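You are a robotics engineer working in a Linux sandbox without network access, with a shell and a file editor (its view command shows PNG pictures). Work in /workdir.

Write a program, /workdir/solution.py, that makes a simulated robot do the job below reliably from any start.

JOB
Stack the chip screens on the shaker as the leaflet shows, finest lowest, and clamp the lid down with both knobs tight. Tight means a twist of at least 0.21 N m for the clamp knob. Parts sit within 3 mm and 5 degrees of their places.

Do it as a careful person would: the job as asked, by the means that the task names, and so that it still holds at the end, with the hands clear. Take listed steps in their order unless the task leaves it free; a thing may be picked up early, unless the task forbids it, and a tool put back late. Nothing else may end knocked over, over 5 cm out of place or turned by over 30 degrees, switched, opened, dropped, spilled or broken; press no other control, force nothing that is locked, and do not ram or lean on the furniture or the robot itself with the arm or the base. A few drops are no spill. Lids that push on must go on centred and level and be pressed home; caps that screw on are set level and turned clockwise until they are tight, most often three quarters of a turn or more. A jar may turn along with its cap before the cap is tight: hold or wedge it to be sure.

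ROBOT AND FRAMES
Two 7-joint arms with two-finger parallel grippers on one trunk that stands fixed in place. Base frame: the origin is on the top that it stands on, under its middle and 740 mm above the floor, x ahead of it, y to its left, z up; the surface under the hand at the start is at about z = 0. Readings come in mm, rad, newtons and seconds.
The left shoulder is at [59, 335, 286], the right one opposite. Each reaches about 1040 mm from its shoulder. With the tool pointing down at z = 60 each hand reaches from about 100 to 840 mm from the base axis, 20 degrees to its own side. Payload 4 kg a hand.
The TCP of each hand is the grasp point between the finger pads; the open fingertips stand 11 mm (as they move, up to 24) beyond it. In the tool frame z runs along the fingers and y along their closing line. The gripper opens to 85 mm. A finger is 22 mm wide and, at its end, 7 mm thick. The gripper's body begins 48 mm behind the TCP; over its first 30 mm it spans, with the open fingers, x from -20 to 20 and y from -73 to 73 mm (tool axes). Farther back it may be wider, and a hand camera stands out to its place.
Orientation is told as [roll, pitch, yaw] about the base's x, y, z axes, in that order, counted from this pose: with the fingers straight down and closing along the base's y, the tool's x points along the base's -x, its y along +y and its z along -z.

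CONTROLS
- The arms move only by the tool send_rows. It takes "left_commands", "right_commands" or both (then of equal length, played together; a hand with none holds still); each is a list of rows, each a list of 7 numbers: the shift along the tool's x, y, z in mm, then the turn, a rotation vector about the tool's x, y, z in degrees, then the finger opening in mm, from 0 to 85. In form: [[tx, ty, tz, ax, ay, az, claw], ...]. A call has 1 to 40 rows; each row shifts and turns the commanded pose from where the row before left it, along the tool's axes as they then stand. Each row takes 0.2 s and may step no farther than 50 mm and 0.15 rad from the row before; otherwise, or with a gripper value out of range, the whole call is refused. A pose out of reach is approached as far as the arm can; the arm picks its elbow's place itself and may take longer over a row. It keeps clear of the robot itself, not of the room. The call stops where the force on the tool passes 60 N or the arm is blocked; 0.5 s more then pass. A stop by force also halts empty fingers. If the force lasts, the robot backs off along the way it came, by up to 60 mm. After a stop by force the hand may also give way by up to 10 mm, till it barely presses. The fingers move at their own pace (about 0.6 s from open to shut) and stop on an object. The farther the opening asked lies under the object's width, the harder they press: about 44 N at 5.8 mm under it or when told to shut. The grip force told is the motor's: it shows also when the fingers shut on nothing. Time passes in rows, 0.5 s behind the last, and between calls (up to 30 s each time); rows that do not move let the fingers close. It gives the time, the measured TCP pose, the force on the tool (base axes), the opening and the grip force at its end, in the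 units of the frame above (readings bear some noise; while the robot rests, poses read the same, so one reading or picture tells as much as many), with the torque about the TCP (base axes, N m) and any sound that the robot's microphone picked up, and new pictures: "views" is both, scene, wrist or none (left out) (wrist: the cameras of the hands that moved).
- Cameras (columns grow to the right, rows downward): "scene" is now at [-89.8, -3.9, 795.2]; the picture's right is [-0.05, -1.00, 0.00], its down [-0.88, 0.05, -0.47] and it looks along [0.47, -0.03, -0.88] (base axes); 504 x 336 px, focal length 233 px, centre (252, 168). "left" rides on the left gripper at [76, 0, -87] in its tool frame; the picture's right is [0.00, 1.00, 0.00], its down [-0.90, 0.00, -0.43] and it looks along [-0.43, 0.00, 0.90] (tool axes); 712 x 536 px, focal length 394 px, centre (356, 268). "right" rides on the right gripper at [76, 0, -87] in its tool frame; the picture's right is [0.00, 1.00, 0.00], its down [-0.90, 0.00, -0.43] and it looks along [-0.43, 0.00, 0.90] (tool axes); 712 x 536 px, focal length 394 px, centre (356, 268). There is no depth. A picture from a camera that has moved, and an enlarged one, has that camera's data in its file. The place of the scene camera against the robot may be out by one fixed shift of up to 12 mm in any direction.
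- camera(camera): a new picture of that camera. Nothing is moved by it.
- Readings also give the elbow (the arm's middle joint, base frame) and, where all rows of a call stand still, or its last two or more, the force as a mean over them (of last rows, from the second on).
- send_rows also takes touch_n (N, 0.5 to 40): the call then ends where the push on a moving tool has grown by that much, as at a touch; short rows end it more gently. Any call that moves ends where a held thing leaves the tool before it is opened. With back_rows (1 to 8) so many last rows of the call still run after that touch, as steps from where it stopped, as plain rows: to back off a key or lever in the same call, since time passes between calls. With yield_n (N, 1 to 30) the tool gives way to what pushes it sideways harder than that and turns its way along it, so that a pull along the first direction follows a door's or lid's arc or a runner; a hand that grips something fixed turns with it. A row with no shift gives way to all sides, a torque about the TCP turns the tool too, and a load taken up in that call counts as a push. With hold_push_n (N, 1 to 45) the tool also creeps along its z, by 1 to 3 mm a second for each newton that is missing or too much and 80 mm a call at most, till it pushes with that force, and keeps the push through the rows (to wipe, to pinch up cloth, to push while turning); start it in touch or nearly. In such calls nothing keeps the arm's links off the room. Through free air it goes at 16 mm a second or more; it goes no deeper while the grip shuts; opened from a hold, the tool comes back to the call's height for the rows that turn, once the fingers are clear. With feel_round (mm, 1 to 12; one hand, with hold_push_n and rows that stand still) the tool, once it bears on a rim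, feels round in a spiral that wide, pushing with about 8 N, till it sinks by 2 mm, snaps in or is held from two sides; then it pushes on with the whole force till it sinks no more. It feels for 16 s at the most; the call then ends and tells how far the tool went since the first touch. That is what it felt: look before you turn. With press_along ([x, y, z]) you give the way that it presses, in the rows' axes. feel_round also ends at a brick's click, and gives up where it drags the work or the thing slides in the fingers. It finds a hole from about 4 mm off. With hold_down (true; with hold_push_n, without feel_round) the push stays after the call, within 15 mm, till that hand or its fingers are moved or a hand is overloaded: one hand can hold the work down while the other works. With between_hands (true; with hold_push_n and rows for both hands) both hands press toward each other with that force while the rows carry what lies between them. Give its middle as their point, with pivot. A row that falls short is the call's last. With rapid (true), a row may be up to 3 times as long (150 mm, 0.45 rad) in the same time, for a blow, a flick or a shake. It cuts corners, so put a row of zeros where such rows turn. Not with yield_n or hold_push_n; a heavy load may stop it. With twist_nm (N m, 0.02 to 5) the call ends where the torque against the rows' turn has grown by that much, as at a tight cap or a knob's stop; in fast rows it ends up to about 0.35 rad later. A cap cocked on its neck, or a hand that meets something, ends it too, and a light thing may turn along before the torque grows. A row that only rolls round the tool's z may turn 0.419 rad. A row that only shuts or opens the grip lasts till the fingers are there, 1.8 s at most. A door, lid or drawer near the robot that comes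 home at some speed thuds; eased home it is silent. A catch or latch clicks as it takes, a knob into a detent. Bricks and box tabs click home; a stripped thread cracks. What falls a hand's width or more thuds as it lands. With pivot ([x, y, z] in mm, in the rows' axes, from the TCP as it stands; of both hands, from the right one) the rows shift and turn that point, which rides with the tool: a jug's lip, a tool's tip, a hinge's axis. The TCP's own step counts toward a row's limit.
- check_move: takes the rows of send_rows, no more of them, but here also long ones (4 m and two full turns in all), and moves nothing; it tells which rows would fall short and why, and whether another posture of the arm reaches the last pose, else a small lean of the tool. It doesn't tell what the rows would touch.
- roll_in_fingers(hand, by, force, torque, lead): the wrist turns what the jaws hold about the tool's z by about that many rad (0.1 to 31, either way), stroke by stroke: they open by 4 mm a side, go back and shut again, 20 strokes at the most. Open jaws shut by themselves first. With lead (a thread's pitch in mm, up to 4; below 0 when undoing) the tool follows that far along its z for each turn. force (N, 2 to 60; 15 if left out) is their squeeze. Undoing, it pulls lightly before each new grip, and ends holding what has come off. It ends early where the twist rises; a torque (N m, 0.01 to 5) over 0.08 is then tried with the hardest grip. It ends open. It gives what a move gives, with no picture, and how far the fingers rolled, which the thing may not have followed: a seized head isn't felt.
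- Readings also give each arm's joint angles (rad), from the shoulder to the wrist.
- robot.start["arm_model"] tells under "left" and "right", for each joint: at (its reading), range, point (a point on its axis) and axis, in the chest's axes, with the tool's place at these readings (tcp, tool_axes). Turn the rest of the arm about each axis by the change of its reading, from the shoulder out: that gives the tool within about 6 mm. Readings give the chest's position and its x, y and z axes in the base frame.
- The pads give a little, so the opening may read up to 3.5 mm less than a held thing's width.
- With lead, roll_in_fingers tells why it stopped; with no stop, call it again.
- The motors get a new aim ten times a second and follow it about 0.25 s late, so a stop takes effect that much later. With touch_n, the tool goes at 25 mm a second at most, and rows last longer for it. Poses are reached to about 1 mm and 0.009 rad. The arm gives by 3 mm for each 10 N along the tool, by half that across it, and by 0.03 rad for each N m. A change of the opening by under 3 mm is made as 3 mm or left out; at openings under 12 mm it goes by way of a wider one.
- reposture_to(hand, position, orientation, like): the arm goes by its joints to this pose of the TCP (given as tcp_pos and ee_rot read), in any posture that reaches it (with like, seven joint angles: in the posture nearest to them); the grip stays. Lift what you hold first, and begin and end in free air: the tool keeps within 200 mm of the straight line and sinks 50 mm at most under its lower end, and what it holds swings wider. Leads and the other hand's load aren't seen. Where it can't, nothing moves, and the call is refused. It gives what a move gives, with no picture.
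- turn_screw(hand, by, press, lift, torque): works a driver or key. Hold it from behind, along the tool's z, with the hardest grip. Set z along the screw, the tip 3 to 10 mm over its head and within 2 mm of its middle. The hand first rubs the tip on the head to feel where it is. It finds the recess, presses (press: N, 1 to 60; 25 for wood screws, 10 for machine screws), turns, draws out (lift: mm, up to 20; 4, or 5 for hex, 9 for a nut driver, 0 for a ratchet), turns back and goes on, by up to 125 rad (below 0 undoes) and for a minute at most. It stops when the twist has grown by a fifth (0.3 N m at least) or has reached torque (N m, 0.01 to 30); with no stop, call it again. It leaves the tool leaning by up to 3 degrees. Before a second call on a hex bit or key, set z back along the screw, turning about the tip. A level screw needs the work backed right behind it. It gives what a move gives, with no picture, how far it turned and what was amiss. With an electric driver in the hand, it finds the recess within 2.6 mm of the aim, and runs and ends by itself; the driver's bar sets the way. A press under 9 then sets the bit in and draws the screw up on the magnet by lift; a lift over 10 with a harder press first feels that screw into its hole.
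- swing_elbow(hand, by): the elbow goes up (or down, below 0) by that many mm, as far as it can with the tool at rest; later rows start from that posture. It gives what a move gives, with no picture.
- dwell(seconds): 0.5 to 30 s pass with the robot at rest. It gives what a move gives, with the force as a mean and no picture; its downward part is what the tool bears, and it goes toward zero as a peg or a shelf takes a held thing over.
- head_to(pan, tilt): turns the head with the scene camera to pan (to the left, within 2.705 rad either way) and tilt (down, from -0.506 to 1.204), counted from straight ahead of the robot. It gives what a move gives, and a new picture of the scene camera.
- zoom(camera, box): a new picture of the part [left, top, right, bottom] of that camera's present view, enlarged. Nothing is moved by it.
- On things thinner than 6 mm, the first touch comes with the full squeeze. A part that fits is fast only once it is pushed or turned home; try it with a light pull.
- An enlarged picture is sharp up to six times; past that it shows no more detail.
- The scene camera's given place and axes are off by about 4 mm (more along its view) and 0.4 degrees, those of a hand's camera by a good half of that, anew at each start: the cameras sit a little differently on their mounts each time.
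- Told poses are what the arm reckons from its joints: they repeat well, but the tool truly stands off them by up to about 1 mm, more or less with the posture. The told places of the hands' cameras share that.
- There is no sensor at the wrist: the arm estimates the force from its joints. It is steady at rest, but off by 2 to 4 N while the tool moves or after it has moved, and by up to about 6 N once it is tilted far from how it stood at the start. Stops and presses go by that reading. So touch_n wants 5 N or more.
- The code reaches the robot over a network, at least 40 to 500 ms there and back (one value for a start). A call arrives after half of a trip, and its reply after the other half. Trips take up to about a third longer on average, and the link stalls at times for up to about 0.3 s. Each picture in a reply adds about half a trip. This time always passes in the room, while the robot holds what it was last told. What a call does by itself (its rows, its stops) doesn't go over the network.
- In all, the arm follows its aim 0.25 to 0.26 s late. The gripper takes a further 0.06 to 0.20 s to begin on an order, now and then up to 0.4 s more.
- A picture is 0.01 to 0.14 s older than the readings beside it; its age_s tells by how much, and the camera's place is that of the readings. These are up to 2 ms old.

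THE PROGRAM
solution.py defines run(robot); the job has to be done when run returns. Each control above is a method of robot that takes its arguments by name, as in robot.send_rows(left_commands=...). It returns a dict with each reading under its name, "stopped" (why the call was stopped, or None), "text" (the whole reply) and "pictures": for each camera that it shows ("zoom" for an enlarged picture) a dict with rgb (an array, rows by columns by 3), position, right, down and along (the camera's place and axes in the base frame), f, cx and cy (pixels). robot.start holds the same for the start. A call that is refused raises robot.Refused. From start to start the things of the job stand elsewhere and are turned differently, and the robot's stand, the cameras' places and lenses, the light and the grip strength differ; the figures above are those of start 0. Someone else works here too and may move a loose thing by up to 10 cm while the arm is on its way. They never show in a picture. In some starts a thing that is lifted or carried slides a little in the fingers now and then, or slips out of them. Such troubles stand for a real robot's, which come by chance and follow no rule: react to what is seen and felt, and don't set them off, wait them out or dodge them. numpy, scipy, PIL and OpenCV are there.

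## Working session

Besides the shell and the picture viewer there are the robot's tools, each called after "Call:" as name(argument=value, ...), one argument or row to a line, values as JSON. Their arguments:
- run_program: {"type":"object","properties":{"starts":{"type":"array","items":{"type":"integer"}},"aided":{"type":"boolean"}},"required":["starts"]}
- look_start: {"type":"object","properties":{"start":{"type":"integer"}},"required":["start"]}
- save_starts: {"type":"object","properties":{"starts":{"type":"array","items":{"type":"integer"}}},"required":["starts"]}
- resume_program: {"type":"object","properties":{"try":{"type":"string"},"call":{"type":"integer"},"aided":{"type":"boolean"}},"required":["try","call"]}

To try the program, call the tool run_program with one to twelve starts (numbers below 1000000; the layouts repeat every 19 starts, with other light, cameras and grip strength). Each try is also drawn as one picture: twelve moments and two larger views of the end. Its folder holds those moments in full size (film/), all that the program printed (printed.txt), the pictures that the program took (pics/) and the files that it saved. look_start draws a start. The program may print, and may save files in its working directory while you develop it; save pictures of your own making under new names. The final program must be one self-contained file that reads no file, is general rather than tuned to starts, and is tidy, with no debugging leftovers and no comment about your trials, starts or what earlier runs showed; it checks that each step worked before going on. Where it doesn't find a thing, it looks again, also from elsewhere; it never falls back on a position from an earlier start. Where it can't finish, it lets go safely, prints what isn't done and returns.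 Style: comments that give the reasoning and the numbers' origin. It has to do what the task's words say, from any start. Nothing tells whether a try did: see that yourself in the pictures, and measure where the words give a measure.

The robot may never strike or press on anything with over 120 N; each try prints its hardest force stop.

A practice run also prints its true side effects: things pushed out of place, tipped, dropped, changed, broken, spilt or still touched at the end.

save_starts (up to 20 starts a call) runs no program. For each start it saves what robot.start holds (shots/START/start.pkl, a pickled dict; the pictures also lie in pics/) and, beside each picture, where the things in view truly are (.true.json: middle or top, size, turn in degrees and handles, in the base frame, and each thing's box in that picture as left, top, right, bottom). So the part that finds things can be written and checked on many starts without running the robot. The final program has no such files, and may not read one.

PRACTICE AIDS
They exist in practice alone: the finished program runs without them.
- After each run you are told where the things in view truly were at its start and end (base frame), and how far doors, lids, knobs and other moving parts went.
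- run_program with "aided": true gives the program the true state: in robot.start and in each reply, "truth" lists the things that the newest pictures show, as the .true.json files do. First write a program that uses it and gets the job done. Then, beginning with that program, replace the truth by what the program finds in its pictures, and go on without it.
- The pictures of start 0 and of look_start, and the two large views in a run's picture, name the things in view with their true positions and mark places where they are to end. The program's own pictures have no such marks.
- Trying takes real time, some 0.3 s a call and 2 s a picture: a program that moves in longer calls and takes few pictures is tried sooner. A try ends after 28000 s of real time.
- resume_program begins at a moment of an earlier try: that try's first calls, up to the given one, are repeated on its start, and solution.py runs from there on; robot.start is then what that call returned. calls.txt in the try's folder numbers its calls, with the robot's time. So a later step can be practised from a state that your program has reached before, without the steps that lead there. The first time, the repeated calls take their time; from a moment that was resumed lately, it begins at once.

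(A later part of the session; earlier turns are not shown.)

```bash
cd /workdir && wc -l src/*.py dev/*.py && cat src/1_geometry.py src/2_vision.py
```

```text
   278 src/1_geometry.py
   426 src/2_vision.py
   166 src/3_arms.py
   158 src/4_world.py
   272 src/5_planner.py
   407 src/6_job.py
    77 dev/base.py
    36 dev/dims.py
     5 dev/ed.py
   192 dev/fake.py
    26 dev/lib.py
    11 dev/mont.py
    18 dev/replay.py
     6 dev/setup.py
    30 dev/tail.py
    44 dev/vis.py
  2152 total
"""Stack the chip screens on the shaker as the leaflet shows, and clamp the lid down.

The leaflet's order: catch pan; blue, green, yellow and red screen (finest first, size
labels to the front); lid; clamp bar; two washers; two knobs.

The hand cameras find every part by its colour and fit its outline.  The right hand,
whose camera is first calibrated on the shaker, does all the fitting together.  A part
that it cannot take in a useful grip is first put down on a free spot, by either hand.
Each part is measured on the table, in the fingers and in its place.

Units are mm, rad, N and s; a pose is a 4 x 4 matrix in the base frame.
"""
import functools
import itertools
import math
from dataclasses import dataclass, field

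import cv2
import numpy as np
from scipy.optimize import least_squares
from scipy.spatial.distance import cdist
from scipy.spatial.transform import Rotation

QUARTER = math.pi / 2
TURN = 2 * math.pi


class Setback(Exception):
    """A step did not work; it may be tried again."""


class GiveUp(Exception):
    """The job cannot be finished."""


# ---------------------------------------------------------------- poses

TOOL_DOWN = np.diag([-1.0, 1.0, -1.0])   # the tool's axes at roll = pitch = yaw = 0


def rotation(vector):
    return cv2.Rodrigues(np.array(vector, float))[0]


def rotation_vector(matrix):
    return cv2.Rodrigues(np.array(matrix[:3, :3]))[0][:, 0]


def pose(origin=(0, 0, 0), yaw=0.0, axes=None):
    out = np.eye(4)
    out[:3, :3] = rotation([0, 0, yaw]) if axes is None else axes
    out[:3, 3] = origin
    return out


def told_pose(origin, axes):
    """A pose from three axes as the robot tells them, rounded and so not quite square."""
    return pose(origin, axes=Rotation.from_matrix(np.transpose(axes)).as_matrix())


def tool_pose(origin, yaw, lean=0.0):
    """Fingers down and camera looking toward yaw; lean tips the tool about its closing line."""
    return pose(origin, axes=rotation([0, 0, yaw]) @ rotation([0, lean, 0]) @ TOOL_DOWN)


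def inverse(frame):
    return pose(-frame[:3, :3].T @ frame[:3, 3], axes=frame[:3, :3].T)


def carried(frame, points):
    return np.asarray(points, float) @ frame[:3, :3].T + frame[:3, 3]


def shifted(frame, shift):
    return pose(frame[:3, 3] + shift, axes=frame[:3, :3])


def raised(frame, by):
    return shifted(frame, (0, 0, by))


def at_height(frame, z):
    return raised(frame, z - frame[2, 3])


def heading(frame):
    """The yaw of a part or a tool, told by its y axis."""
    return math.atan2(-frame[0, 1], frame[1, 1])


def tilt(frame):
    return math.acos(np.clip(frame[2, 2], -1, 1))


def apart(a, b):
    """The distance of two poses, seen from above."""
    return math.dist(a[:2, 3], b[:2, 3])


def mismatch(a, b):
    """The distance and the angle between two poses."""
    return math.dist(a[:3, 3], b[:3, 3]), np.linalg.norm(rotation_vector(inverse(a) @ b))


def alike(a, b, distance, angle):
    return np.all(np.less(mismatch(a, b), (distance, angle)))


def in_steps(path, pace, turn_pace=0.14):
    """The poses after a path's first, filled in so that no step is longer than the paces."""
    poses = []
    for start, end in zip(path, path[1:]):
        shift, turn = end[:3, 3] - start[:3, 3], rotation_vector(inverse(start) @ end)
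        count = math.ceil(max(np.linalg.norm(shift) / pace, np.linalg.norm(turn) / turn_pace))
        poses += [pose(start[:3, 3] + shift * k / count, axes=start[:3, :3] @ rotation(turn * k / count))
                  for k in range(1, count + 1)]
    return poses or [path[-1]]


def wrapped(angle, period=TURN):
    return (angle + period / 2) % period - period / 2


def ramp(value, zero, one):
    return np.clip((value - zero) / (one - zero), 0, 1)


def circle(radius, z, count=48):
    angle = np.arange(count) * TURN / count
    return np.stack([radius * np.cos(angle), radius * np.sin(angle), np.full(count, z)], 1)


def block(xs, ys, zs):
    return np.array(list(itertools.product(xs, ys, zs)), float)


def rounded(half_x, half_y, corner, z):
    """A rectangle with rounded corners."""
    arc = circle(corner, z, 24)[:7] + (half_x - corner, half_y - corner, 0)
    return np.vstack([arc * (x, y, 1) for x in (-1, 1) for y in (-1, 1)])


def hexagon(flats, corner, z):
    """A hexagon with rounded corners and two flats square to y."""
    middle = np.repeat(np.arange(6), 5) * TURN / 6
    normal = middle + np.tile(np.linspace(-1, 1, 5), 6) * TURN / 12
    reach = (flats / 2 - corner) / math.cos(TURN / 12)
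    return np.stack([reach * np.cos(middle) + corner * np.cos(normal),
                     reach * np.sin(middle) + corner * np.sin(normal), np.full(30, z)], 1)


# ---------------------------------------------------------------- the parts
# Sizes are measured from calibrated close-ups.  A part's frame lies in the middle of its
# underside with z up; a screen's label faces its -x, and the bar lies along its y.

@dataclass(frozen=True)
class Grasp:
    width: float          # of what comes between the pads
    height: float         # of the TCP over the part's underside; the tips are 24 mm lower
    yaws: tuple           # of the tool, in degrees
    offsets: tuple = (0,)  # of the TCP from the part's middle, along the closing line

    @property
    def opening(self):
        """For the approach: 10 mm to spare on either side."""
        return self.width + 20


@dataclass(frozen=True, eq=False)
class Kind:
    name: str
    colour: str
    radius: float         # of the footprint
    height: float
    outline: np.ndarray   # points whose convex hull is the silhouette
    solids: tuple         # lower and upper corners, as (radius, z) or as (x, y, z)
    grasp: Grasp = None
    count: int = 1
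    round: bool = True
    labelled: bool = False
    holes: tuple = ()     # outlines of holes in its top


ROD_Y, ROD_TOP = 82.0, 244.0
SKIRT = 8.0               # pan, screens and lid nest this deep in the rim below
ANY_YAW = tuple(range(0, 360, 15))


def tray(height):
    return np.vstack([circle(56, 0, 72), circle(60, SKIRT, 72), circle(60, height, 72)])


# At 120 mm the pan and the screens are too wide for the jaws, so they go by their wall.
TRAY_SOLIDS = (((56, 0), (60, 36)), ((0, 0), (60, 9)))
BY_WALL = Grasp(4, 40, ANY_YAW, (-58.2, 58.2))
PAN = Kind("catch pan", "grey", 60, 36, tray(36), TRAY_SOLIDS, BY_WALL)
SCREENS = [Kind(colour + " screen", colour, 60, 36, tray(36), TRAY_SOLIDS, BY_WALL, labelled=True)
           for colour in ("blue", "green", "yellow", "red")]
LID = Kind("lid", "black", 60, 30, tray(30), (((0, 0), (60, 30)),), Grasp(26, 38, ANY_YAW))
BAR = Kind("clamp bar", "metal", 99, 12, block((-13, 13), np.linspace(-98, 98, 15), (0, 12)),
           (((-13, -98, 0), (13, 98, 12)),), Grasp(26, 26, (90, 270)), round=False,
           holes=tuple(circle(4.8, 12) + (0, y, 0) for y in (-ROD_Y, ROD_Y)))
WASHER = Kind("washer", "orange", 12, 6, np.vstack([circle(12, 0.2), circle(12, 5.9)]),
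              (((0, 0), (12, 6)),), Grasp(24, 25.5, ANY_YAW), count=2)
KNOB = Kind("knob", "black", 17, 20,
            np.vstack([circle(11, 0, 24), hexagon(31.2, 7, 7), hexagon(31.2, 7, 18.5), hexagon(29, 6, 20)]),
            (((0, 0), (18, 20)),), Grasp(33, 32, tuple(range(0, 360, 60))), count=2, round=False)
KINDS = [PAN, *SCREENS, LID, BAR, WASHER, KNOB]

# The shaker's frame lies on the table under the seat ring; its label faces -x.
DECK = 40.0               # the top of its base
SEAT_RING = np.vstack([circle(64, DECK, 72), circle(64, DECK + 8, 72)])
BOLTS = [np.vstack([circle(4.8, DECK + 2, 18), circle(4.8, DECK + 4, 18)]) + (x, y, 0)
         for x in (-60, 60) for y in (-90, 90)]
ROD_TIPS = [circle(4, ROD_TOP - 1, 24) + (0, y, 0) for y in (-ROD_Y, ROD_Y)]
SHAKER = Kind("shaker", "teal", 130, DECK,
              np.vstack([rounded(75, 105, 8, 8), rounded(75, 105, 8, 32), rounded(70, 100, 5, DECK)]),
              (((-75, -105, 0), (75, 105, DECK + 4)), ((0, 0), (64, DECK + 8)),
               *(((-4, y - 4, 0), (4, y + 4, ROD_TOP)) for y in (-ROD_Y, ROD_Y))), round=False)

# The leaflet leans back on an easel; its frame lies in the middle of the sheet's foot.
# Its solids are 6 mm too large all round, since its pose is known less well.
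SHEET_RUN, SHEET_HEIGHT, SHEET_HALF, EASEL_DEPTH = 146.0, 265.0, 210.0, 193.0
LEAFLET = Kind("leaflet", "paper", SHEET_HALF, SHEET_HEIGHT,
               np.vstack([block([0], (-SHEET_HALF, SHEET_HALF), [0]),
                          block([SHEET_RUN], (-SHEET_HALF, SHEET_HALF), [SHEET_HEIGHT])]),
               tuple(((SHEET_RUN * k / 24 - 4, -SHEET_HALF - 6, 0),
                      (EASEL_DEPTH, SHEET_HALF + 6, SHEET_HEIGHT * (k + 1) / 24 + 6)) for k in range(24)),
               round=False)

# The places in the leaflet's order, as kind, y and z in the shaker's frame.  Each tray
# raises the stack by its height less the skirt; the bar lies on the lid's boss.
LID_Z = DECK + 5 * (PAN.height - SKIRT)
BAR_Z = LID_Z + LID.height
WASHER_Z = BAR_Z + BAR.height
KNOB_Z = WASHER_Z + WASHER.height
PLACES = ([(kind, 0, DECK + k * (PAN.height - SKIRT)) for k, kind in enumerate([PAN, *SCREENS, LID])]
          + [(BAR, 0, BAR_Z)] + [(WASHER, y, WASHER_Z) for y in (-ROD_Y, ROD_Y)]
          + [(KNOB, y, KNOB_Z) for y in (-ROD_Y, ROD_Y)])


# ---------------------------------------------------------------- the robot's bulk
# Spheres are rows of x, y, z and radius.

CAMERA = np.array([76.0, 0.0, -87.0])   # in the tool's frame
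WRIST = 310.0                           # from the TCP back to the wrist's pivot


def fingertip(opening):
    """How far the tips stand beyond the TCP: they swing on 57 mm links, 11 (open) to 24."""
    return math.sqrt(57.0 ** 2 - (opening / 2 - 5) ** 2) - 32.7


def gripper_spheres(opening):
    """The fingers with their links, and the housing, in the tool's frame."""
    gap, tip = opening / 2, fingertip(opening)
    knuckle = np.array([gap + 19, tip - 52])
    link = np.array([55 + opening / 12, -63 - opening * 0.28])
    side = [(x, gap + 4, tip - 4, 4) for x in (-7, 0, 7)] + [(0, 22, -70, 24)]
    for x in (-6, 6):
        side += [(x, gap + 7, tip - back, 7) for back in (13, 24, 35)]
        side += [(x, *(knuckle + share * (link - knuckle)), 14) for share in (0, 0.5, 1)]
        side += [(x, gap / 2 + 8, tip / 2 - 58, 14)]
    return np.vstack([side, np.multiply(side, (1, -1, 1, 1))])


WRIST_SPHERES = np.array(
    [(-42, 0, -100, 22), (0, 0, -WRIST, 55)] + [(0, 0, -z, 41) for z in range(110, 290, 35)]
    + [(82, 0, -102, 26), (55, 0, -112, 12)]                 # the camera and its strut
    + [(55, y, -152, 24) for y in (-28, 0, 28)], float)      # the module behind it

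# The trunk's foot, plate and pole, and the columns under the shoulders, in the base frame.
STAND_SOLIDS = (((0, 0), (52, 130)), ((-80, -45, 80), (62, 45, 125)), ((0, 0), (32, 900)))
COLUMN_SOLIDS = (((0, 0), (50, 345)),)


def placed_spheres(frame, spheres):
    return np.column_stack([carried(frame, spheres[:, :3]), spheres[:, 3]])


# ---------------------------------------------------------------- pictures

CELL = 2.0                                    # of the maps seen from above
MAP_ORIGIN, MAP_SHAPE = (-100.0, -950.0), (450, 900)   # rows run along x, columns along y
MAP_TO_BASE = np.array([[0, CELL, MAP_ORIGIN[0]], [CELL, 0, MAP_ORIGIN[1]], [0, 0, 1]])


def table_tint(chroma, lightness, guess):
    """The table's chroma and lightness in a picture: the mode near a guess, or the commonest."""
    lit = lightness > math.log(60)
    chroma, lightness = chroma[lit], lightness[lit]
    if guess is None:
        counts, cools, greens = np.histogram2d(*chroma.T, bins=(40, 20),
                                               range=((-0.75, 0.05), (-0.2, 0.2)))
        counts = cv2.GaussianBlur(counts, (0, 0), 1)
        # The leaflet and the wall may fill as much of the picture, but both are cooler.
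        peaks = np.argwhere((counts == cv2.dilate(counts, np.ones((5, 5))))
                            & (counts > 0.4 * counts.max()))
        guess = np.array([cools[peaks[0, 0]], greens[peaks[0, 1]]]) + 0.01
    tint = guess
    for width in (0.07, 0.06, 0.05, 0.04, 0.04):
        near = np.linalg.norm(chroma - tint, axis=1) < width
        if near.sum() < 100:
            return guess, float(np.percentile(lightness, 75)) if len(lightness) else 5.0
        tint = np.median(chroma[near], 0)
    return tint, float(np.percentile(lightness[near], 60))


@dataclass
class Lens:
    """How a hand's camera differs from what the robot tells of it."""
    mount: np.ndarray = field(default_factory=pose)   # in the told camera's frame
    zoom: float = 1.0                                 # true over told focal length
    tint: np.ndarray = None                           # of the table in its last picture


class Picture:
    """A hand camera's picture, with its colours told apart relative to the table's.

    Ratios of the channels, as differences of logarithms, stay the same in shadow, and
    taking the table's away removes the camera's colour cast and exposure.
    """

    def __init__(self, data, lens):
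        self.told = told_pose(data["position"], [data["right"], data["down"], data["along"]])
        self.told_focal = data["f"]
        self.use(lens)
        self.centre = np.array([data["cx"], data["cy"]]) - 0.5   # pixel middles are whole
        self.rgb = cv2.GaussianBlur(np.asarray(data["rgb"], np.float32), (0, 0), 0.8)
        red, green, blue = cv2.split(np.log(self.rgb + 4))
        chroma = np.dstack([blue - red, green - (red + blue) / 2])
        lightness = (red + green + blue) / 3
        self.tint, level = table_tint(chroma[::4, ::4], lightness[::4, ::4], lens.tint)
        self.cool, self.green = cv2.split((chroma - self.tint).astype(np.float32))
        self.light = lightness - np.float32(level)
        self.clear = np.ones(self.light.shape, np.float32)   # 0 where the robot is in the way
        self.classes = {}

    def use(self, lens):
        self.frame, self.focal = self.told @ lens.mount, self.told_focal * lens.zoom

    def colour(self, name):
        """How well each pixel fits a colour, 0 to 1."""
        if name not in self.classes:
            self.classes[name] = self._classify(name).astype(np.float32)
        return self.classes[name]

    def _classify(self, name):
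        cool, green, light = self.cool, self.green, self.light
        if name == "table":
            return ramp(np.hypot(cool, green), 0.085, 0.055) * ramp(light, -1.2, -0.9)
        if name == "bare":
            return 1 - self.colour("teal")
        # Grey things are 0.2 cooler and 0.04 less green than the beige table.
        hues = {"red": (208, 24, 0.6), "orange": (176, 18, 0.6), "yellow": (157, 17, 0.6),
< truncated lines 374-453 >
...   Gives the offsets in pixels, where one was found, and where the view was clear.
    """
    steps = np.arange(-reach - 2.5, reach + 2.6, 0.5)
    lines = pixels[:, None] + steps[None, :, None] * normals[:, None]
    rgb = picture.at(picture.rgb, lines)
    clear = picture.at(picture.clear, lines) > 0.99
    contrast = np.linalg.norm(rgb[:, 6:-4] - rgb[:, 4:-6], axis=2)
    leaves = 1.0 * clear[:, :-10] * clear[:, 10:]
    if colour:
        member = picture.at(picture.colour(colour), lines)
        leaves *= np.clip(member[:, :-10] - member[:, 10:], 0, 1)
    steps = steps[5:-5]
    score = np.sqrt(contrast) * leaves * (1 - 0.3 * np.abs(steps) / reach)
    row, best = np.arange(len(pixels))[:, None], score.argmax(1)[:, None]
    found = (leaves[row, best] > 0.3) & (contrast[row, best] > (4 if colour else 9))
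    close = np.clip(best + np.arange(-3, 4), 1, len(steps) - 2)
    peak = close[row, contrast[row, close].argmax(1)[:, None]]
    before, here, after = (contrast[row, peak + k] for k in (-1, 0, 1))
    between = np.clip((before - after) / np.minimum(before - 2 * here + after, -1e-6) / 2, -1, 1)
    middle = clear.shape[1] // 2
    return (steps[peak] + between / 2)[:, 0], found[:, 0], clear[:, middle - 5] & clear[:, middle + 5]


class Edges:
    """What a picture shows along the outlines of a part at a given pose."""

    def __init__(self, picture, kind, where, reach):
        """reach: how far to look to either side, in mm (2.5 pixels at the least)."""
        lines = [silhouette(picture, carried(where, points)) for points in (kind.outline, *kind.holes)]
        self.spots, self.pixels, self.normals = map(np.concatenate, zip(*lines))
        self.depth = picture.project(self.spots)[1]
        self.scale = picture.focal / np.median(self.depth)   # pixels to the mm
        self.window = max(2.5, round(reach * self.scale))
        colours = [kind.colour] + [None] * len(kind.holes)
        seen = [find_edges(picture, colour, *line[1:], self.window) for colour, line in zip(colours, lines)]
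        self.offsets, self.found, self.clear = map(np.concatenate, zip(*seen))
        self.outer = np.arange(len(self.spots)) < len(lines[0][0])
        # Edges at a part's top are crisp; those at its foot are blurred by its shadow.
        self.blur = 1 + 1.5 * ramp(carried(inverse(where), self.spots)[:, 2] / kind.height, 0.8, 0.3)


@dataclass
class Fit:
    pose: np.ndarray
    support: float      # the share of the outline in clear view that has an edge right on it
    in_view: float      # the share of the outline that is in clear view
    on_table: float     # the share of that with bare table just outside
    error: float        # of the edges, mm
    scale: float        # pixels to the mm

    @property
    def merit(self):
        return self.support - self.error / 3


def fit_outline(picture, kind, start, freedom, about=None, reach=10.0):
    """Move a pose until the part's silhouette lies on the picture's edges.

    freedom: how far the pose may be off along and about the axes of the frame `about`
    (the part's own if None).  reach: how far off the outline may lie at first, mm.
    """
    about = start if about is None else about
    freedom, change, now = np.array(freedom, float), np.zeros(6), start
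    for share in (1, 0.8, 0.6, 0.4, 0.25, 0.15, 0, 0):
        edges = Edges(picture, kind, now, share * reach)
        found = edges.found
        if found.sum() < 8:
            break
        # How each pixel moves along its normal with a small shift and turn of the part.
        outward = np.sum(edges.normals * (edges.pixels - picture.centre), 1)
        pull = np.column_stack([edges.normals * picture.focal, -outward]) / edges.depth[:, None]
        pull = pull @ picture.frame[:3, :3].T @ about[:3, :3]
        lever = carried(inverse(about), edges.spots) - change[:3]
        slopes = (np.hstack([pull, np.cross(lever, pull)]) * freedom)[found]
        offsets, step = edges.offsets[found], np.zeros(6)
        for tolerance in edges.window * np.array([1, 0.5, 0.25, 0.2]):
            # Neighbouring edges err alike, so some 10 of them count as one of 0.3 pixels.
            weighted = slopes.T / (edges.blur[found] * (1 + ((offsets - slopes @ step) / tolerance) ** 2)) ** 2
            step = np.linalg.solve(weighted @ slopes + np.eye(6),
                                   weighted @ offsets - change / np.maximum(freedom, 1e-9))
        change = change + step * freedom
        now = about @ pose(change[:3], axes=rotation(change[3:])) @ inverse(about) @ start
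    return judge(picture, kind, now)


def judge(picture, kind, where):
    edges = Edges(picture, kind, where, 3.0)
    misfit = np.abs(edges.offsets) / edges.blur
    close = edges.found & edges.clear & (misfit < max(1.2, 0.7 * edges.scale))
    beside = edges.pixels + edges.normals * (4 + edges.scale)
    outside = picture.at(picture.colour("table"), beside[None])[0][edges.clear & edges.outer]
    error = math.sqrt(np.mean(misfit[close] ** 2)) / edges.scale if close.any() else 9.0
    return Fit(where, close.sum() / max(edges.clear.sum(), 1), edges.clear.mean(),
               outside.sum() / max(len(outside), 1), error, edges.scale)


def fit_lying(picture, kind, start, reach=8.0):
    """Fit a thing that lies flat: its place and, if its outline shows that, its yaw."""
    level = pose(start[:3, 3], heading(start))
    # It may also seem to lie a little nearer or farther, by the camera's own error.
    freedom = (30, 30, 0.5, 0, 0, 0 if kind.round else 0.4)
    fits = [fit_outline(picture, kind, level @ pose(yaw=turn), freedom, reach=reach)
            for turn in ((-0.35, 0, 0.35) if kind is KNOB else (0,))]
    fit = max(fits, key=lambda fit: fit.merit)
    # Slide it along the line of sight back to its floor.
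    sight = carried(fit.pose, (0, 0, kind.height)) - picture.frame[:3, 3]
    fit.pose = shifted(fit.pose, sight * (start[2, 3] - fit.pose[2, 3]) / min(sight[2], -50))
    return fit


# ---------------------------------------------------------------- finding things

def stencils(kind, yaw):
    """Weights, seen from above, for where a thing's colour should be and where it should not."""
    half = int((kind.radius + 40) / CELL)
    rows, columns = np.mgrid[-half:half + 1, -half:half + 1] * CELL
    x = rows * math.cos(yaw) + columns * math.sin(yaw)
    y = np.abs(columns * math.cos(yaw) - rows * math.sin(yaw))
    if kind is LEAFLET:
        inside = (x > 3) & (x < 30) & (y < SHEET_HALF - 4)
        outside = ((x > -18) & (x < -3) & (y < SHEET_HALF)
                   | (x > 0) & (x < 30) & (y > SHEET_HALF + 10) & (y < SHEET_HALF + 40))
    elif kind in (BAR, SHAKER):
        beyond = np.maximum(np.abs(x) - kind.outline[:, 0].max(), y - kind.outline[:, 1].max())
        inside, outside = (beyond < -3) & (beyond > -20), (beyond > 6) & (beyond < 16)
    else:
        beyond = np.hypot(x, y) - kind.radius
        depth = 5 if kind.labelled else 7 if kind is WASHER else kind.radius
        inside, outside = (beyond < -0.5) & (beyond > -depth), (beyond > 3) & (beyond < 9)
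    return [(part / part.sum()).astype(np.float32) for part in (inside, outside)]


def detect(picture, kind, floor=0.0):
    """All things of a kind that lie flat at this height, best first."""
    signed = (picture.colour(kind.colour) - 0.5) * picture.clear
    top = picture.from_above(signed, floor + (0 if kind is LEAFLET else kind.outline[:, 2].max()))
    # Just outside a thing, either the plane of its top or that of its foot shows the ground.
    around = np.minimum(top, picture.from_above(signed, floor))
    occupied = np.argwhere(top > 0.2)
    if len(occupied) < 10:
        return []
    low = np.maximum(occupied.min(0) - 30, 0)
    window = tuple(slice(a, b) for a, b in zip(low, occupied.max(0) + 30))
    yaws = {BAR: range(-90, 90, 10), SHAKER: range(-45, 46, 9), LEAFLET: range(-12, 13, 3)}
    yaws = np.radians(yaws.get(kind, [0]))
    scores = np.array([sum(sign * cv2.filter2D(image[window], -1, weights, borderType=cv2.BORDER_CONSTANT)
                           for sign, image, weights in zip((1, -1), (top, around), stencils(kind, yaw)))
                       for yaw in yaws])
    best, fits = scores.max(0), []
    for _ in range(kind.count + 3):
        row, column = np.unravel_index(best.argmax(), best.shape)
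        if best[row, column] < 0.38:
            break
        cv2.circle(best, (int(column), int(row)), int(min(kind.radius, 60) / CELL), -1, -1)
        place = MAP_ORIGIN + CELL * (low + (row, column))
        fit = fit_lying(picture, kind, pose((*place, floor), yaws[scores[:, row, column].argmax()]))
        if believable(picture, kind, fit) and all(apart(fit.pose, other.pose) > 15 for other in fits):
            fits.append(fit)
    return sorted(fits, key=lambda fit: -fit.support * fit.in_view)


def believable(picture, kind, fit):
    if kind is LEAFLET:
        return fit.support > 0.4 and fit.in_view > 0.25 and fit.on_table > 0.25
    # A bit of a larger thing's edge can pass for a small one, but not with table all round.
    support, in_view, on_table = (0.7, 0.8, 0.55) if kind.count > 1 else (0.6, 0.55, 0.35)
    if fit.support < support or fit.in_view < in_view or fit.on_table < on_table:
        return False
    if kind in (PAN, LID):
        # Both are colourless and of a size, but the lid is far darker.
        inside = carried(fit.pose, np.vstack([circle(25, 15), circle(40, 15)]))
        light = picture.on(picture.light, inside)[picture.on(picture.clear, inside) > 0.99]
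        return len(light) > 10 and (np.median(light) < -0.85) == (kind is LID)
    return True


def mesh_turn(picture, where):
    """By how much a screen's wires are turned against its pose (+-45 degrees), or None."""
    grid = np.mgrid[-46:46:0.4, -46:46:0.4].transpose(1, 2, 0)
    spots = np.dstack([grid, np.full(grid.shape[:2], 7.0)])
    eye = carried(inverse(where), picture.frame[:3, 3])
    at_rim = spots + (eye - spots) * (36 - 7) / (eye[2] - 7)
    pixels = picture.project(carried(where, spots))[0]
    usable = ((np.linalg.norm(grid, axis=2) < 45) & (np.linalg.norm(at_rim[..., :2], axis=2) < 54)
              & (picture.at(picture.clear, pixels) > 0.99))
    usable = cv2.erode(usable.astype(np.uint8), np.ones((7, 7))) > 0
    if usable.mean() < 0.1:
        return None
    image = picture.at(picture.light, pixels)
    image = (image - cv2.GaussianBlur(image, (0, 0), 8)) * cv2.GaussianBlur(usable * 1.0, (0, 0), 2) * usable
    # The wires make a cross in the spectrum; fourfold angles bring its four arms together.
    power = np.abs(np.fft.fft2(image, (512, 512))) ** 2
    along, across = np.meshgrid(*[np.fft.fftfreq(512, 0.4)] * 2, indexing="ij")
    band = (np.hypot(along, across) > 1 / 22) & (np.hypot(along, across) < 1 / 3)
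    weight = power[band] ** 2
    mean = np.sum(weight * np.exp(4j * np.arctan2(across, along)[band])) / weight.sum()
    return np.angle(mean) / 4 if abs(mean) > 0.6 else None


def shows_label(side, camera, focal):
    """Whether a label on a pose's -x would show from there: not edge on, and 6 pixels high."""
    sight = carried(inverse(side), camera) - (-60, 0, 22)
    return 15 * focal * -sight[0] / (sight @ sight) >= 6 and -sight[0] > 0.25 * np.linalg.norm(sight)


def label_signs(picture, kind, where):
    """For each quarter turn from the pose's -x: the label is there (1), is not (-1), unseen (0)."""
    angle, z = (a.ravel() for a in np.meshgrid(np.linspace(-0.24, 0.24, 15), np.linspace(18, 26, 5)))
    patch = np.stack([-60 * np.cos(angle), 60 * np.sin(angle), z], 1)
    signs = []
    for quarter in range(4):
        side = where @ pose(yaw=quarter * QUARTER)
        spots = carried(side, patch)
        if (not shows_label(side, picture.frame[:3, 3], picture.focal)
                or picture.on(picture.clear, spots).mean() < 0.8):
            signs.append(0)
            continue
        # Whatever hides the wall also hides the band under the label's place.
        below = carried(side, patch * (1, 1, 0) + (0, 0, 10.5))
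        plain, band = (picture.on(picture.colour(kind.colour), p).mean() for p in (spots, below))
        signs.append(-1 if plain > 0.85 else 1 if plain < 0.35 and band > 0.4 else 0)
    return np.array(signs)


# ---------------------------------------------------------------- calibration

def calibrate(pictures, shaker):
    """Fit a camera's lens and the shaker's pose to pictures of it from several sides.

    Gives the lens, the shaker's pose and the edges' median misfit in pixels.
    """
    # What each unknown may be off by: the mount's shift and turn, the focal length, and
    # the shaker's x, y and yaw.
    spread = np.array([3, 3, 3, 0.006, 0.006, 0.006, 0.012, 10, 10, 0.05])

    def apply(unknowns):
        change = unknowns * spread
        lens = Lens(pose(change[:3], axes=rotation(change[3:6])), 1 + change[6])
        for picture in pictures:
            picture.use(lens)
        return lens, shaker @ pose((*change[7:9], 0), change[9])

    def misfits(unknowns, sightings):
        frame = apply(unknowns)[1]
        return np.concatenate([np.sum((picture.project(carried(frame, spots))[0] - edges) * normals, 1)
                               for picture, spots, edges, normals in sightings])

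    # The large seat ring first; once it fits, the bolts and the rods' tips are near enough.
    ring, bolts = [(SEAT_RING, "black")], [(bolt, "bare") for bolt in BOLTS]
    unknowns = np.zeros(len(spread))
    for reach, marks, tips in [(10, ring, False), (6, ring, False), (3, ring + bolts, False),
                               (2, ring + bolts, True), (1, ring + bolts, True), (0.5, ring + bolts, True)]:
        frame, sightings = apply(unknowns)[1], []
        for picture in pictures:
            # Only from right above does a rod's tip show as a plain disc.
            above = [(tip, "bare") for tip in ROD_TIPS
                     if tips and apart(picture.frame, frame @ pose(tip.mean(0))) < 8]
            for outline, colour in marks + above:
                spots, pixels, normals = silhouette(picture, carried(frame, outline))
                window = max(2.5, round(reach * picture.focal / picture.project(spots)[1].mean()))
                offsets, found, _ = find_edges(picture, colour, pixels, normals, window)
                if found.mean() > (0.3 if outline is SEAT_RING else 0.8):
                    sightings.append((picture, carried(inverse(frame), spots)[found],
                                      (pixels + normals * offsets[:, None])[found], normals[found]))
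        if len(sightings) < len(pictures):
            raise Setback("the shaker's seat ring does not show")
        unknowns = least_squares(lambda guess: np.append(np.arcsinh(misfits(guess, sightings) * 2) / 2, guess),
                                 unknowns).x
    misfit = np.median(np.abs(misfits(unknowns, sightings)))
    return *apply(unknowns), misfit
```

```bash
cd /workdir && cat src/3_arms.py src/4_world.py
```

```text
# ---------------------------------------------------------------- the arms

class Chain:
    """An arm's joints, and the postures that its controller puts them in."""

    def __init__(self, start, side):
        model = start["arm_model"][side]
        chest = told_pose(start["chest position"], start["chest axes"])
        self.at = np.array(model["at"])
        self.limits = np.array(model["range"]) + (0.05, -0.05)
        self.limits[3, 0] = 0.3   # a nearly straight elbow moves wildly
        self.points = carried(chest, model["point"])
        axes = np.array(model["axis"]) @ chest[:3, :3].T
        self.axes = axes / np.linalg.norm(axes, axis=1, keepdims=True)
        self.tool = chest @ told_pose(model["tcp"], model["tool_axes"])
        self.shoulder = self.points[1]
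        self.upper, self.lower = np.linalg.norm(np.diff(self.points[[1, 3, 5]], axis=0), axis=1)

    def forward(self, joints):
        """The tool's pose, and a point and a direction of each joint's axis."""
        turn, shift = np.eye(3), np.zeros(3)
        points, axes = np.empty((7, 3)), np.empty((7, 3))
        for k, angle in enumerate(joints - self.at):
            points[k], axes[k] = turn @ self.points[k] + shift, turn @ self.axes[k]
            turn = turn @ rotation(self.axes[k] * angle)
            shift = points[k] - turn @ self.points[k]
        return pose(shift, axes=turn) @ self.tool, points, axes

    def reach(self, joints, goal, moving=1.0, rounds=5):
        """The nearest joints that put the tool at the goal, or None."""
        for _ in range(rounds):
            tool, points, axes = self.forward(joints)
            # The controller weighs 300 mm like 1 rad and changes the joints least.
            miss = np.append((goal[:3, 3] - tool[:3, 3]) / 300, rotation_vector(goal @ inverse(tool)))
            if np.abs(miss).max() < 0.002:
                return joints
            slopes = np.vstack([np.cross(axes, tool[:3, 3] - points).T / 300, axes.T]) * moving
            step = slopes.T @ np.linalg.solve(slopes @ slopes.T + 1e-5 * np.eye(6), miss)
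            joints = joints + step / max(1, np.abs(step).max() / 0.5)
        return None

    def allowed(self, joints):
        return joints is not None and np.all((joints > self.limits[:, 0]) & (joints < self.limits[:, 1]))

    def upright(self, goal, swivel=0.0):
        """The joints for a pose with the elbow up and the third joint at swivel, or None."""
        wrist = carried(goal, (0, 0, -WRIST)) - self.shoulder
        cosine = (wrist @ wrist - self.upper ** 2 - self.lower ** 2) / (2 * self.upper * self.lower)
        if not -0.85 < cosine < 0.97:
            return None
        bend = math.acos(cosine)
        lift = (math.atan2(math.hypot(*wrist[:2]), wrist[2])
                - math.atan2(self.lower * math.sin(bend), self.upper + self.lower * cosine))
        swing = math.atan2(wrist[1], wrist[0]) * self.axes[0, 2]
        joints = np.array([swing, lift, 0, bend, 0, math.pi - lift - bend, 0])
        tool, _, axes = self.forward(joints)
        joints[6] = wrapped(heading(goal) - heading(tool)) * axes[6, 2]
        joints[2] = swivel
        joints = self.reach(joints, goal, moving=np.arange(7) != 2, rounds=12)
        return wrapped(joints) if joints is not None and self.allowed(wrapped(joints)) else None

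    def elbow(self, joints):
        return self.forward(joints)[1][3]

    def link_spheres(self, joints):
        """The upper arm's far half and the forearm."""
        shoulder, elbow, wrist = self.forward(joints)[1][[1, 3, 5]]
        centres = np.vstack([np.linspace((shoulder + elbow) / 2, elbow, 4), np.linspace(elbow, wrist, 6)[1:]])
        return np.column_stack([centres, np.full(len(centres), 58.0)])


class Hand:
    """One arm with its gripper and its camera."""

    def __init__(self, robot, side):
        self.robot, self.side = robot, side
        self.chain = Chain(robot.start, side)
        self.lens = Lens()
        self.opening = 85.0
        self.load = None   # the thing in the fingers
        self.grip = None   # its pose in the tool's frame
        self.rest = None   # where it waits while the other one works
        self.note(robot.start)

    def note(self, reply):
        turn = Rotation.from_euler("xyz", reply[self.side + "_ee_rot"]).as_matrix()
        self.now = pose(reply[self.side + "_tcp_pos"], axes=turn @ TOOL_DOWN)
        self.joints = np.array(reply[self.side + "_joint angles"])
        self.width = reply[self.side + "_gripper_width"]
        self.force = np.array(reply[self.side + "_force"])

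    def call(self, control, **arguments):
        try:
            reply = getattr(self.robot, control)(**arguments)
        except self.robot.Refused as refusal:
            raise Setback(f"{control} was refused: {refusal}") from None
        self.note(reply)
        return reply

    def spheres(self, joints=None):
        """The arm's bulk, as it stands or with these joints."""
        joints = self.joints if joints is None else joints
        tool = self.chain.forward(joints)[0]
        return np.vstack([self.chain.link_spheres(joints), placed_spheres(tool, WRIST_SPHERES),
                          placed_spheres(tool, gripper_spheres(self.width))])

    def rows(self, poses):
        """Counted from the pose as read, so that errors of earlier moves do not add up."""
        rows = []
        for before, after in zip([self.now, *poses], poses):
            step = inverse(before) @ after
            rows.append([*step[:3, 3].tolist(), *np.degrees(rotation_vector(step)).tolist(), self.opening])
        return rows

    def move(self, path, pace=40.0, **options):
        """Go through these poses, at so many mm a row.  Gives why it stopped, if it did."""
        while True:
            poses = in_steps([self.now, *path], pace)
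            now, path = poses[:39], poses[39:]
            # A still row at the end lets the arm come to rest before it is read.
            rows = self.rows(now + now[-1:])
            stopped = self.call("send_rows", **{self.side + "_commands": rows}, **options)["stopped"]
            if stopped or not path:
                return stopped

    def go(self, *path, pace=40.0):
        """A move through free air."""
        stopped = self.move(path, pace)
        if stopped:
            raise Setback(f"the {self.side} hand was stopped: {stopped}")
        distance, angle = mismatch(self.now, path[-1])
        if distance > 10 or angle > 0.08:
            raise Setback(f"the {self.side} hand fell {distance:.0f} mm short")

    def settle(self, goal):
        """Go to a pose and take out what the arm misses it by."""
        for _ in range(4):
            distance, angle = mismatch(self.now, goal)
            if distance < 0.3 and angle < 0.004:
                return
            self.go(goal, pace=15)

    def lower(self, goal, pace, touch):
        """Go down gently.  Gives how far above the goal a touch of so many newtons ended it."""
        stopped = self.move([goal], pace, touch_n=touch)
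        if stopped and "force" not in stopped:
            raise Setback(f"the {self.side} hand was stopped: {stopped}")
        return self.now[2, 3] - goal[2, 3]

    def set_opening(self, opening):
        self.opening = float(opening)
        self.call("send_rows", **{self.side + "_commands": self.rows([self.now] * 3)})

    def can_follow(self, path):
        """The robot's own verdict, which knows its bulk better than the spheres do."""
        rows = self.rows(in_steps([self.now, *path], 400, 1.0)[:40])
        return f"{self.side} hand would fall short" not in self.robot.check_move(**{self.side + "_commands": rows})

    def reposture(self, goal, joints):
        orientation = Rotation.from_matrix(goal[:3, :3] @ TOOL_DOWN).as_euler("xyz")
        stopped = self.call("reposture_to", hand=self.side, position=goal[:3, 3].tolist(),
                            orientation=orientation.tolist(), like=joints.tolist())["stopped"]
        if stopped:
            raise Setback(f"the {self.side} arm was stopped: {stopped}")


# ---------------------------------------------------------------- what stands where

@dataclass(eq=False)
class Thing:
    kind: Kind
    pose: np.ndarray = None      # None while it is not known
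    last: np.ndarray = None      # where it was before it went missing
    scale: float = 0.0           # of the picture that gave its pose, pixels to the mm
    in_sight: bool = False       # it showed in the last picture
    state: str = "loose"         # loose, held or placed
    squared: bool = False        # its pose's axes run along its wires
    votes: np.ndarray = field(default_factory=lambda: np.zeros(4))   # see label_signs
    bad_spots: list = field(default_factory=list)   # poses not to put it down in again

    def lose(self):
        if self.pose is not None:
            self.last = self.pose
        self.pose, self.scale, self.state = None, 0.0, "loose"
        self.forget_label()

    def forget_label(self):
        self.squared, self.votes = False, np.zeros(4)

    @property
    def label_known(self):
        """Seen on the pose's -x, or seen not to be on any of the other three sides."""
        return self.squared and (self.votes[0] > 0 or np.all(self.votes[1:] < 0))

    def read_label(self, picture):
        turn = mesh_turn(picture, self.pose)
        if turn is not None:
            if self.squared and abs(turn) > 0.15:
                self.forget_label()
            self.pose, self.squared = self.pose @ pose(yaw=turn), True
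        if self.squared:
            votes = self.votes + label_signs(picture, self.kind, self.pose)
            quarter = int(votes.argmax())
            self.pose, self.votes = self.pose @ pose(yaw=quarter * QUARTER), np.roll(votes, -quarter)


def gap_to(solids, frame, spheres):
    """The least distance from any of the spheres to any of a body's solids."""
    local = carried(inverse(frame), spheres[:, :3])
    turned = np.column_stack([np.hypot(local[:, 0], local[:, 1]), local[:, 2]])
    least = math.inf
    for low, high in solids:
        points = local if len(low) == 3 else turned
        beyond = np.maximum(np.maximum(low - points, points - high), 0)
        least = min(least, np.min(np.sqrt(np.einsum("ij,ij->i", beyond, beyond)) - spheres[:, 3]))
    return least


class World:
    """All that has been seen: the shaker, the leaflet, the parts and the table's extent."""

    def __init__(self):
        self.shaker, self.leaflet = Thing(SHAKER), Thing(LEAFLET)
        self.things = [Thing(kind) for kind in KINDS for _ in range(kind.count)]
        self.leaflet_score = 0.0
        self.table = np.zeros(MAP_SHAPE, np.uint8)   # 1 where it has been seen, bare or under a part
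        # The hands start out in free air over this stretch; beyond it there may be walls.
        self.far, self.right, self.left = 560.0, -520.0, 520.0

    def loose(self, kind):
        return [thing for thing in self.things if thing.kind is kind and thing.state == "loose"]

    def standing(self):
        return [thing for thing in (self.shaker, self.leaflet, *self.things)
                if thing.pose is not None and thing.state != "held"]

    def take_in(self, picture):
        self.table |= picture.from_above(picture.colour("table") * picture.clear, 0) > 0.5
        if self.shaker.pose is None:
            self.shaker.pose = next((fit.pose for fit in detect(picture, SHAKER) if fit.in_view > 0.9), None)
        if self.shaker.pose is not None:
            self.follow_leaflet(picture)
            self.measure_table()
        for kind in KINDS:
            for thing in self.loose(kind):
                thing.in_sight = False
                if thing.pose is not None:
                    self.follow(thing, picture)
            missing = [thing for thing in self.loose(kind) if thing.pose is None]
            for fit in detect(picture, kind) if missing else ():
                if missing and self.vacant(kind, fit.pose):
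                    thing = missing.pop()
                    thing.pose, thing.scale, thing.in_sight = fit.pose, fit.scale * fit.in_view ** 2, True
        for thing in self.things:
            if thing.state == "loose" and thing.in_sight:
                cells = (carried(thing.pose, thing.kind.outline * 1.2)[:, :2] - MAP_ORIGIN) / CELL
                cv2.fillConvexPoly(self.table, cv2.convexHull(cells[:, ::-1].astype(np.int32)), 1)
                if thing.kind.labelled:
                    thing.read_label(picture)

    def follow(self, thing, picture):
        """Measure a thing anew where it should be, or find that it is gone from there."""
        outline = carried(thing.pose, thing.kind.outline)
        if picture.on(picture.clear, outline).mean() < 0.5:
            return
        fit = fit_lying(picture, thing.kind, thing.pose)
        if believable(picture, thing.kind, fit):
            # From afar, a camera that is not calibrated may be out by 12 mm.
            thing.in_sight, moved = True, apart(fit.pose, thing.pose) > 13
            if moved:
                thing.forget_label()
            if moved or fit.scale * fit.in_view ** 2 > 0.6 * thing.scale:
                thing.pose, thing.scale = fit.pose, fit.scale * fit.in_view ** 2
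            return
        inset = 1 - 2 / np.abs(thing.kind.outline).max(0).clip(6)
        within = carried(thing.pose, thing.kind.outline * (*inset[:2], 1))
        if picture.on(picture.colour("table") * picture.clear, within).mean() > 0.45:
            thing.lose()

    def follow_leaflet(self, picture):
        """Keep the best fit; only those that show a side edge tell where the sheet ends."""
        fits = [] if self.leaflet.pose is None else [fit_lying(picture, LEAFLET, self.leaflet.pose)]
        if self.leaflet_score < 0.35:
            fits += detect(picture, LEAFLET)
        for fit in fits:
            score = fit.support ** 2 * fit.in_view
            if score > self.leaflet_score and apart(fit.pose, self.shaker.pose) < 450:
                self.leaflet.pose, self.leaflet_score = fit.pose, score

    def measure_table(self):
        """There is no wall over table that has been seen, nor short of the easel's back."""
        rows = slice(*(int((x - MAP_ORIGIN[0]) / CELL) for x in (150, 500)))
        seen = MAP_ORIGIN[1] + CELL * np.flatnonzero(self.table[rows].mean(0) > 0.35)
        self.right, self.left = seen.min(initial=self.right), seen.max(initial=self.left)
        if self.leaflet.pose is not None:
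            self.far = self.leaflet.pose[0, 3] + EASEL_DEPTH + 10

    def vacant(self, kind, where, margin=-3.0, skip=None):
        """Whether a part could lie there, clear of everything else."""
        points = np.vstack([kind.outline, kind.outline * (0.5, 0.5, 1), [(0, 0, kind.height)]])
        spheres = placed_spheres(where, np.column_stack([points, np.full(len(points), 3.5)]))
        return where[0, 3] > 0 and self.clearance(spheres, skip) > margin

    def seen_share(self, point, radius=250):
        """How much round a point has been seen to be table."""
        cells = np.vstack([circle(r, 0)[:, :2] for r in np.linspace(0, radius, 12)]) + point[:2]
        rows, columns = ((cells - MAP_ORIGIN) / CELL).clip(0, np.array(MAP_SHAPE) - 1).astype(int).T
        return self.table[rows, columns].mean()

    def clearance(self, spheres, skip=None):
        """The least distance from the spheres to the things, the walls and the robot's stand."""
        x, y, z, radius = spheres.T
        least = np.min([self.far - x, self.left - y, y - self.right] - radius)
        bodies = [(thing.kind.solids, thing.pose, thing.kind.radius * 1.4)
                  for thing in self.standing() if thing is not skip]
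        bodies += [(STAND_SOLIDS, pose(), 100)] + [(COLUMN_SOLIDS, pose((60, y, 0)), 50) for y in (-330, 330)]
        for solids, frame, reach in bodies:
            top = frame[2, 3] + max(high[-1] for _, high in solids)
            near = (np.hypot(x - frame[0, 3], y - frame[1, 3]) < reach + radius + 40) & (z < top + radius + 40)
            if near.any():
                least = min(least, gap_to(solids, frame, spheres[near]))
        return least
```

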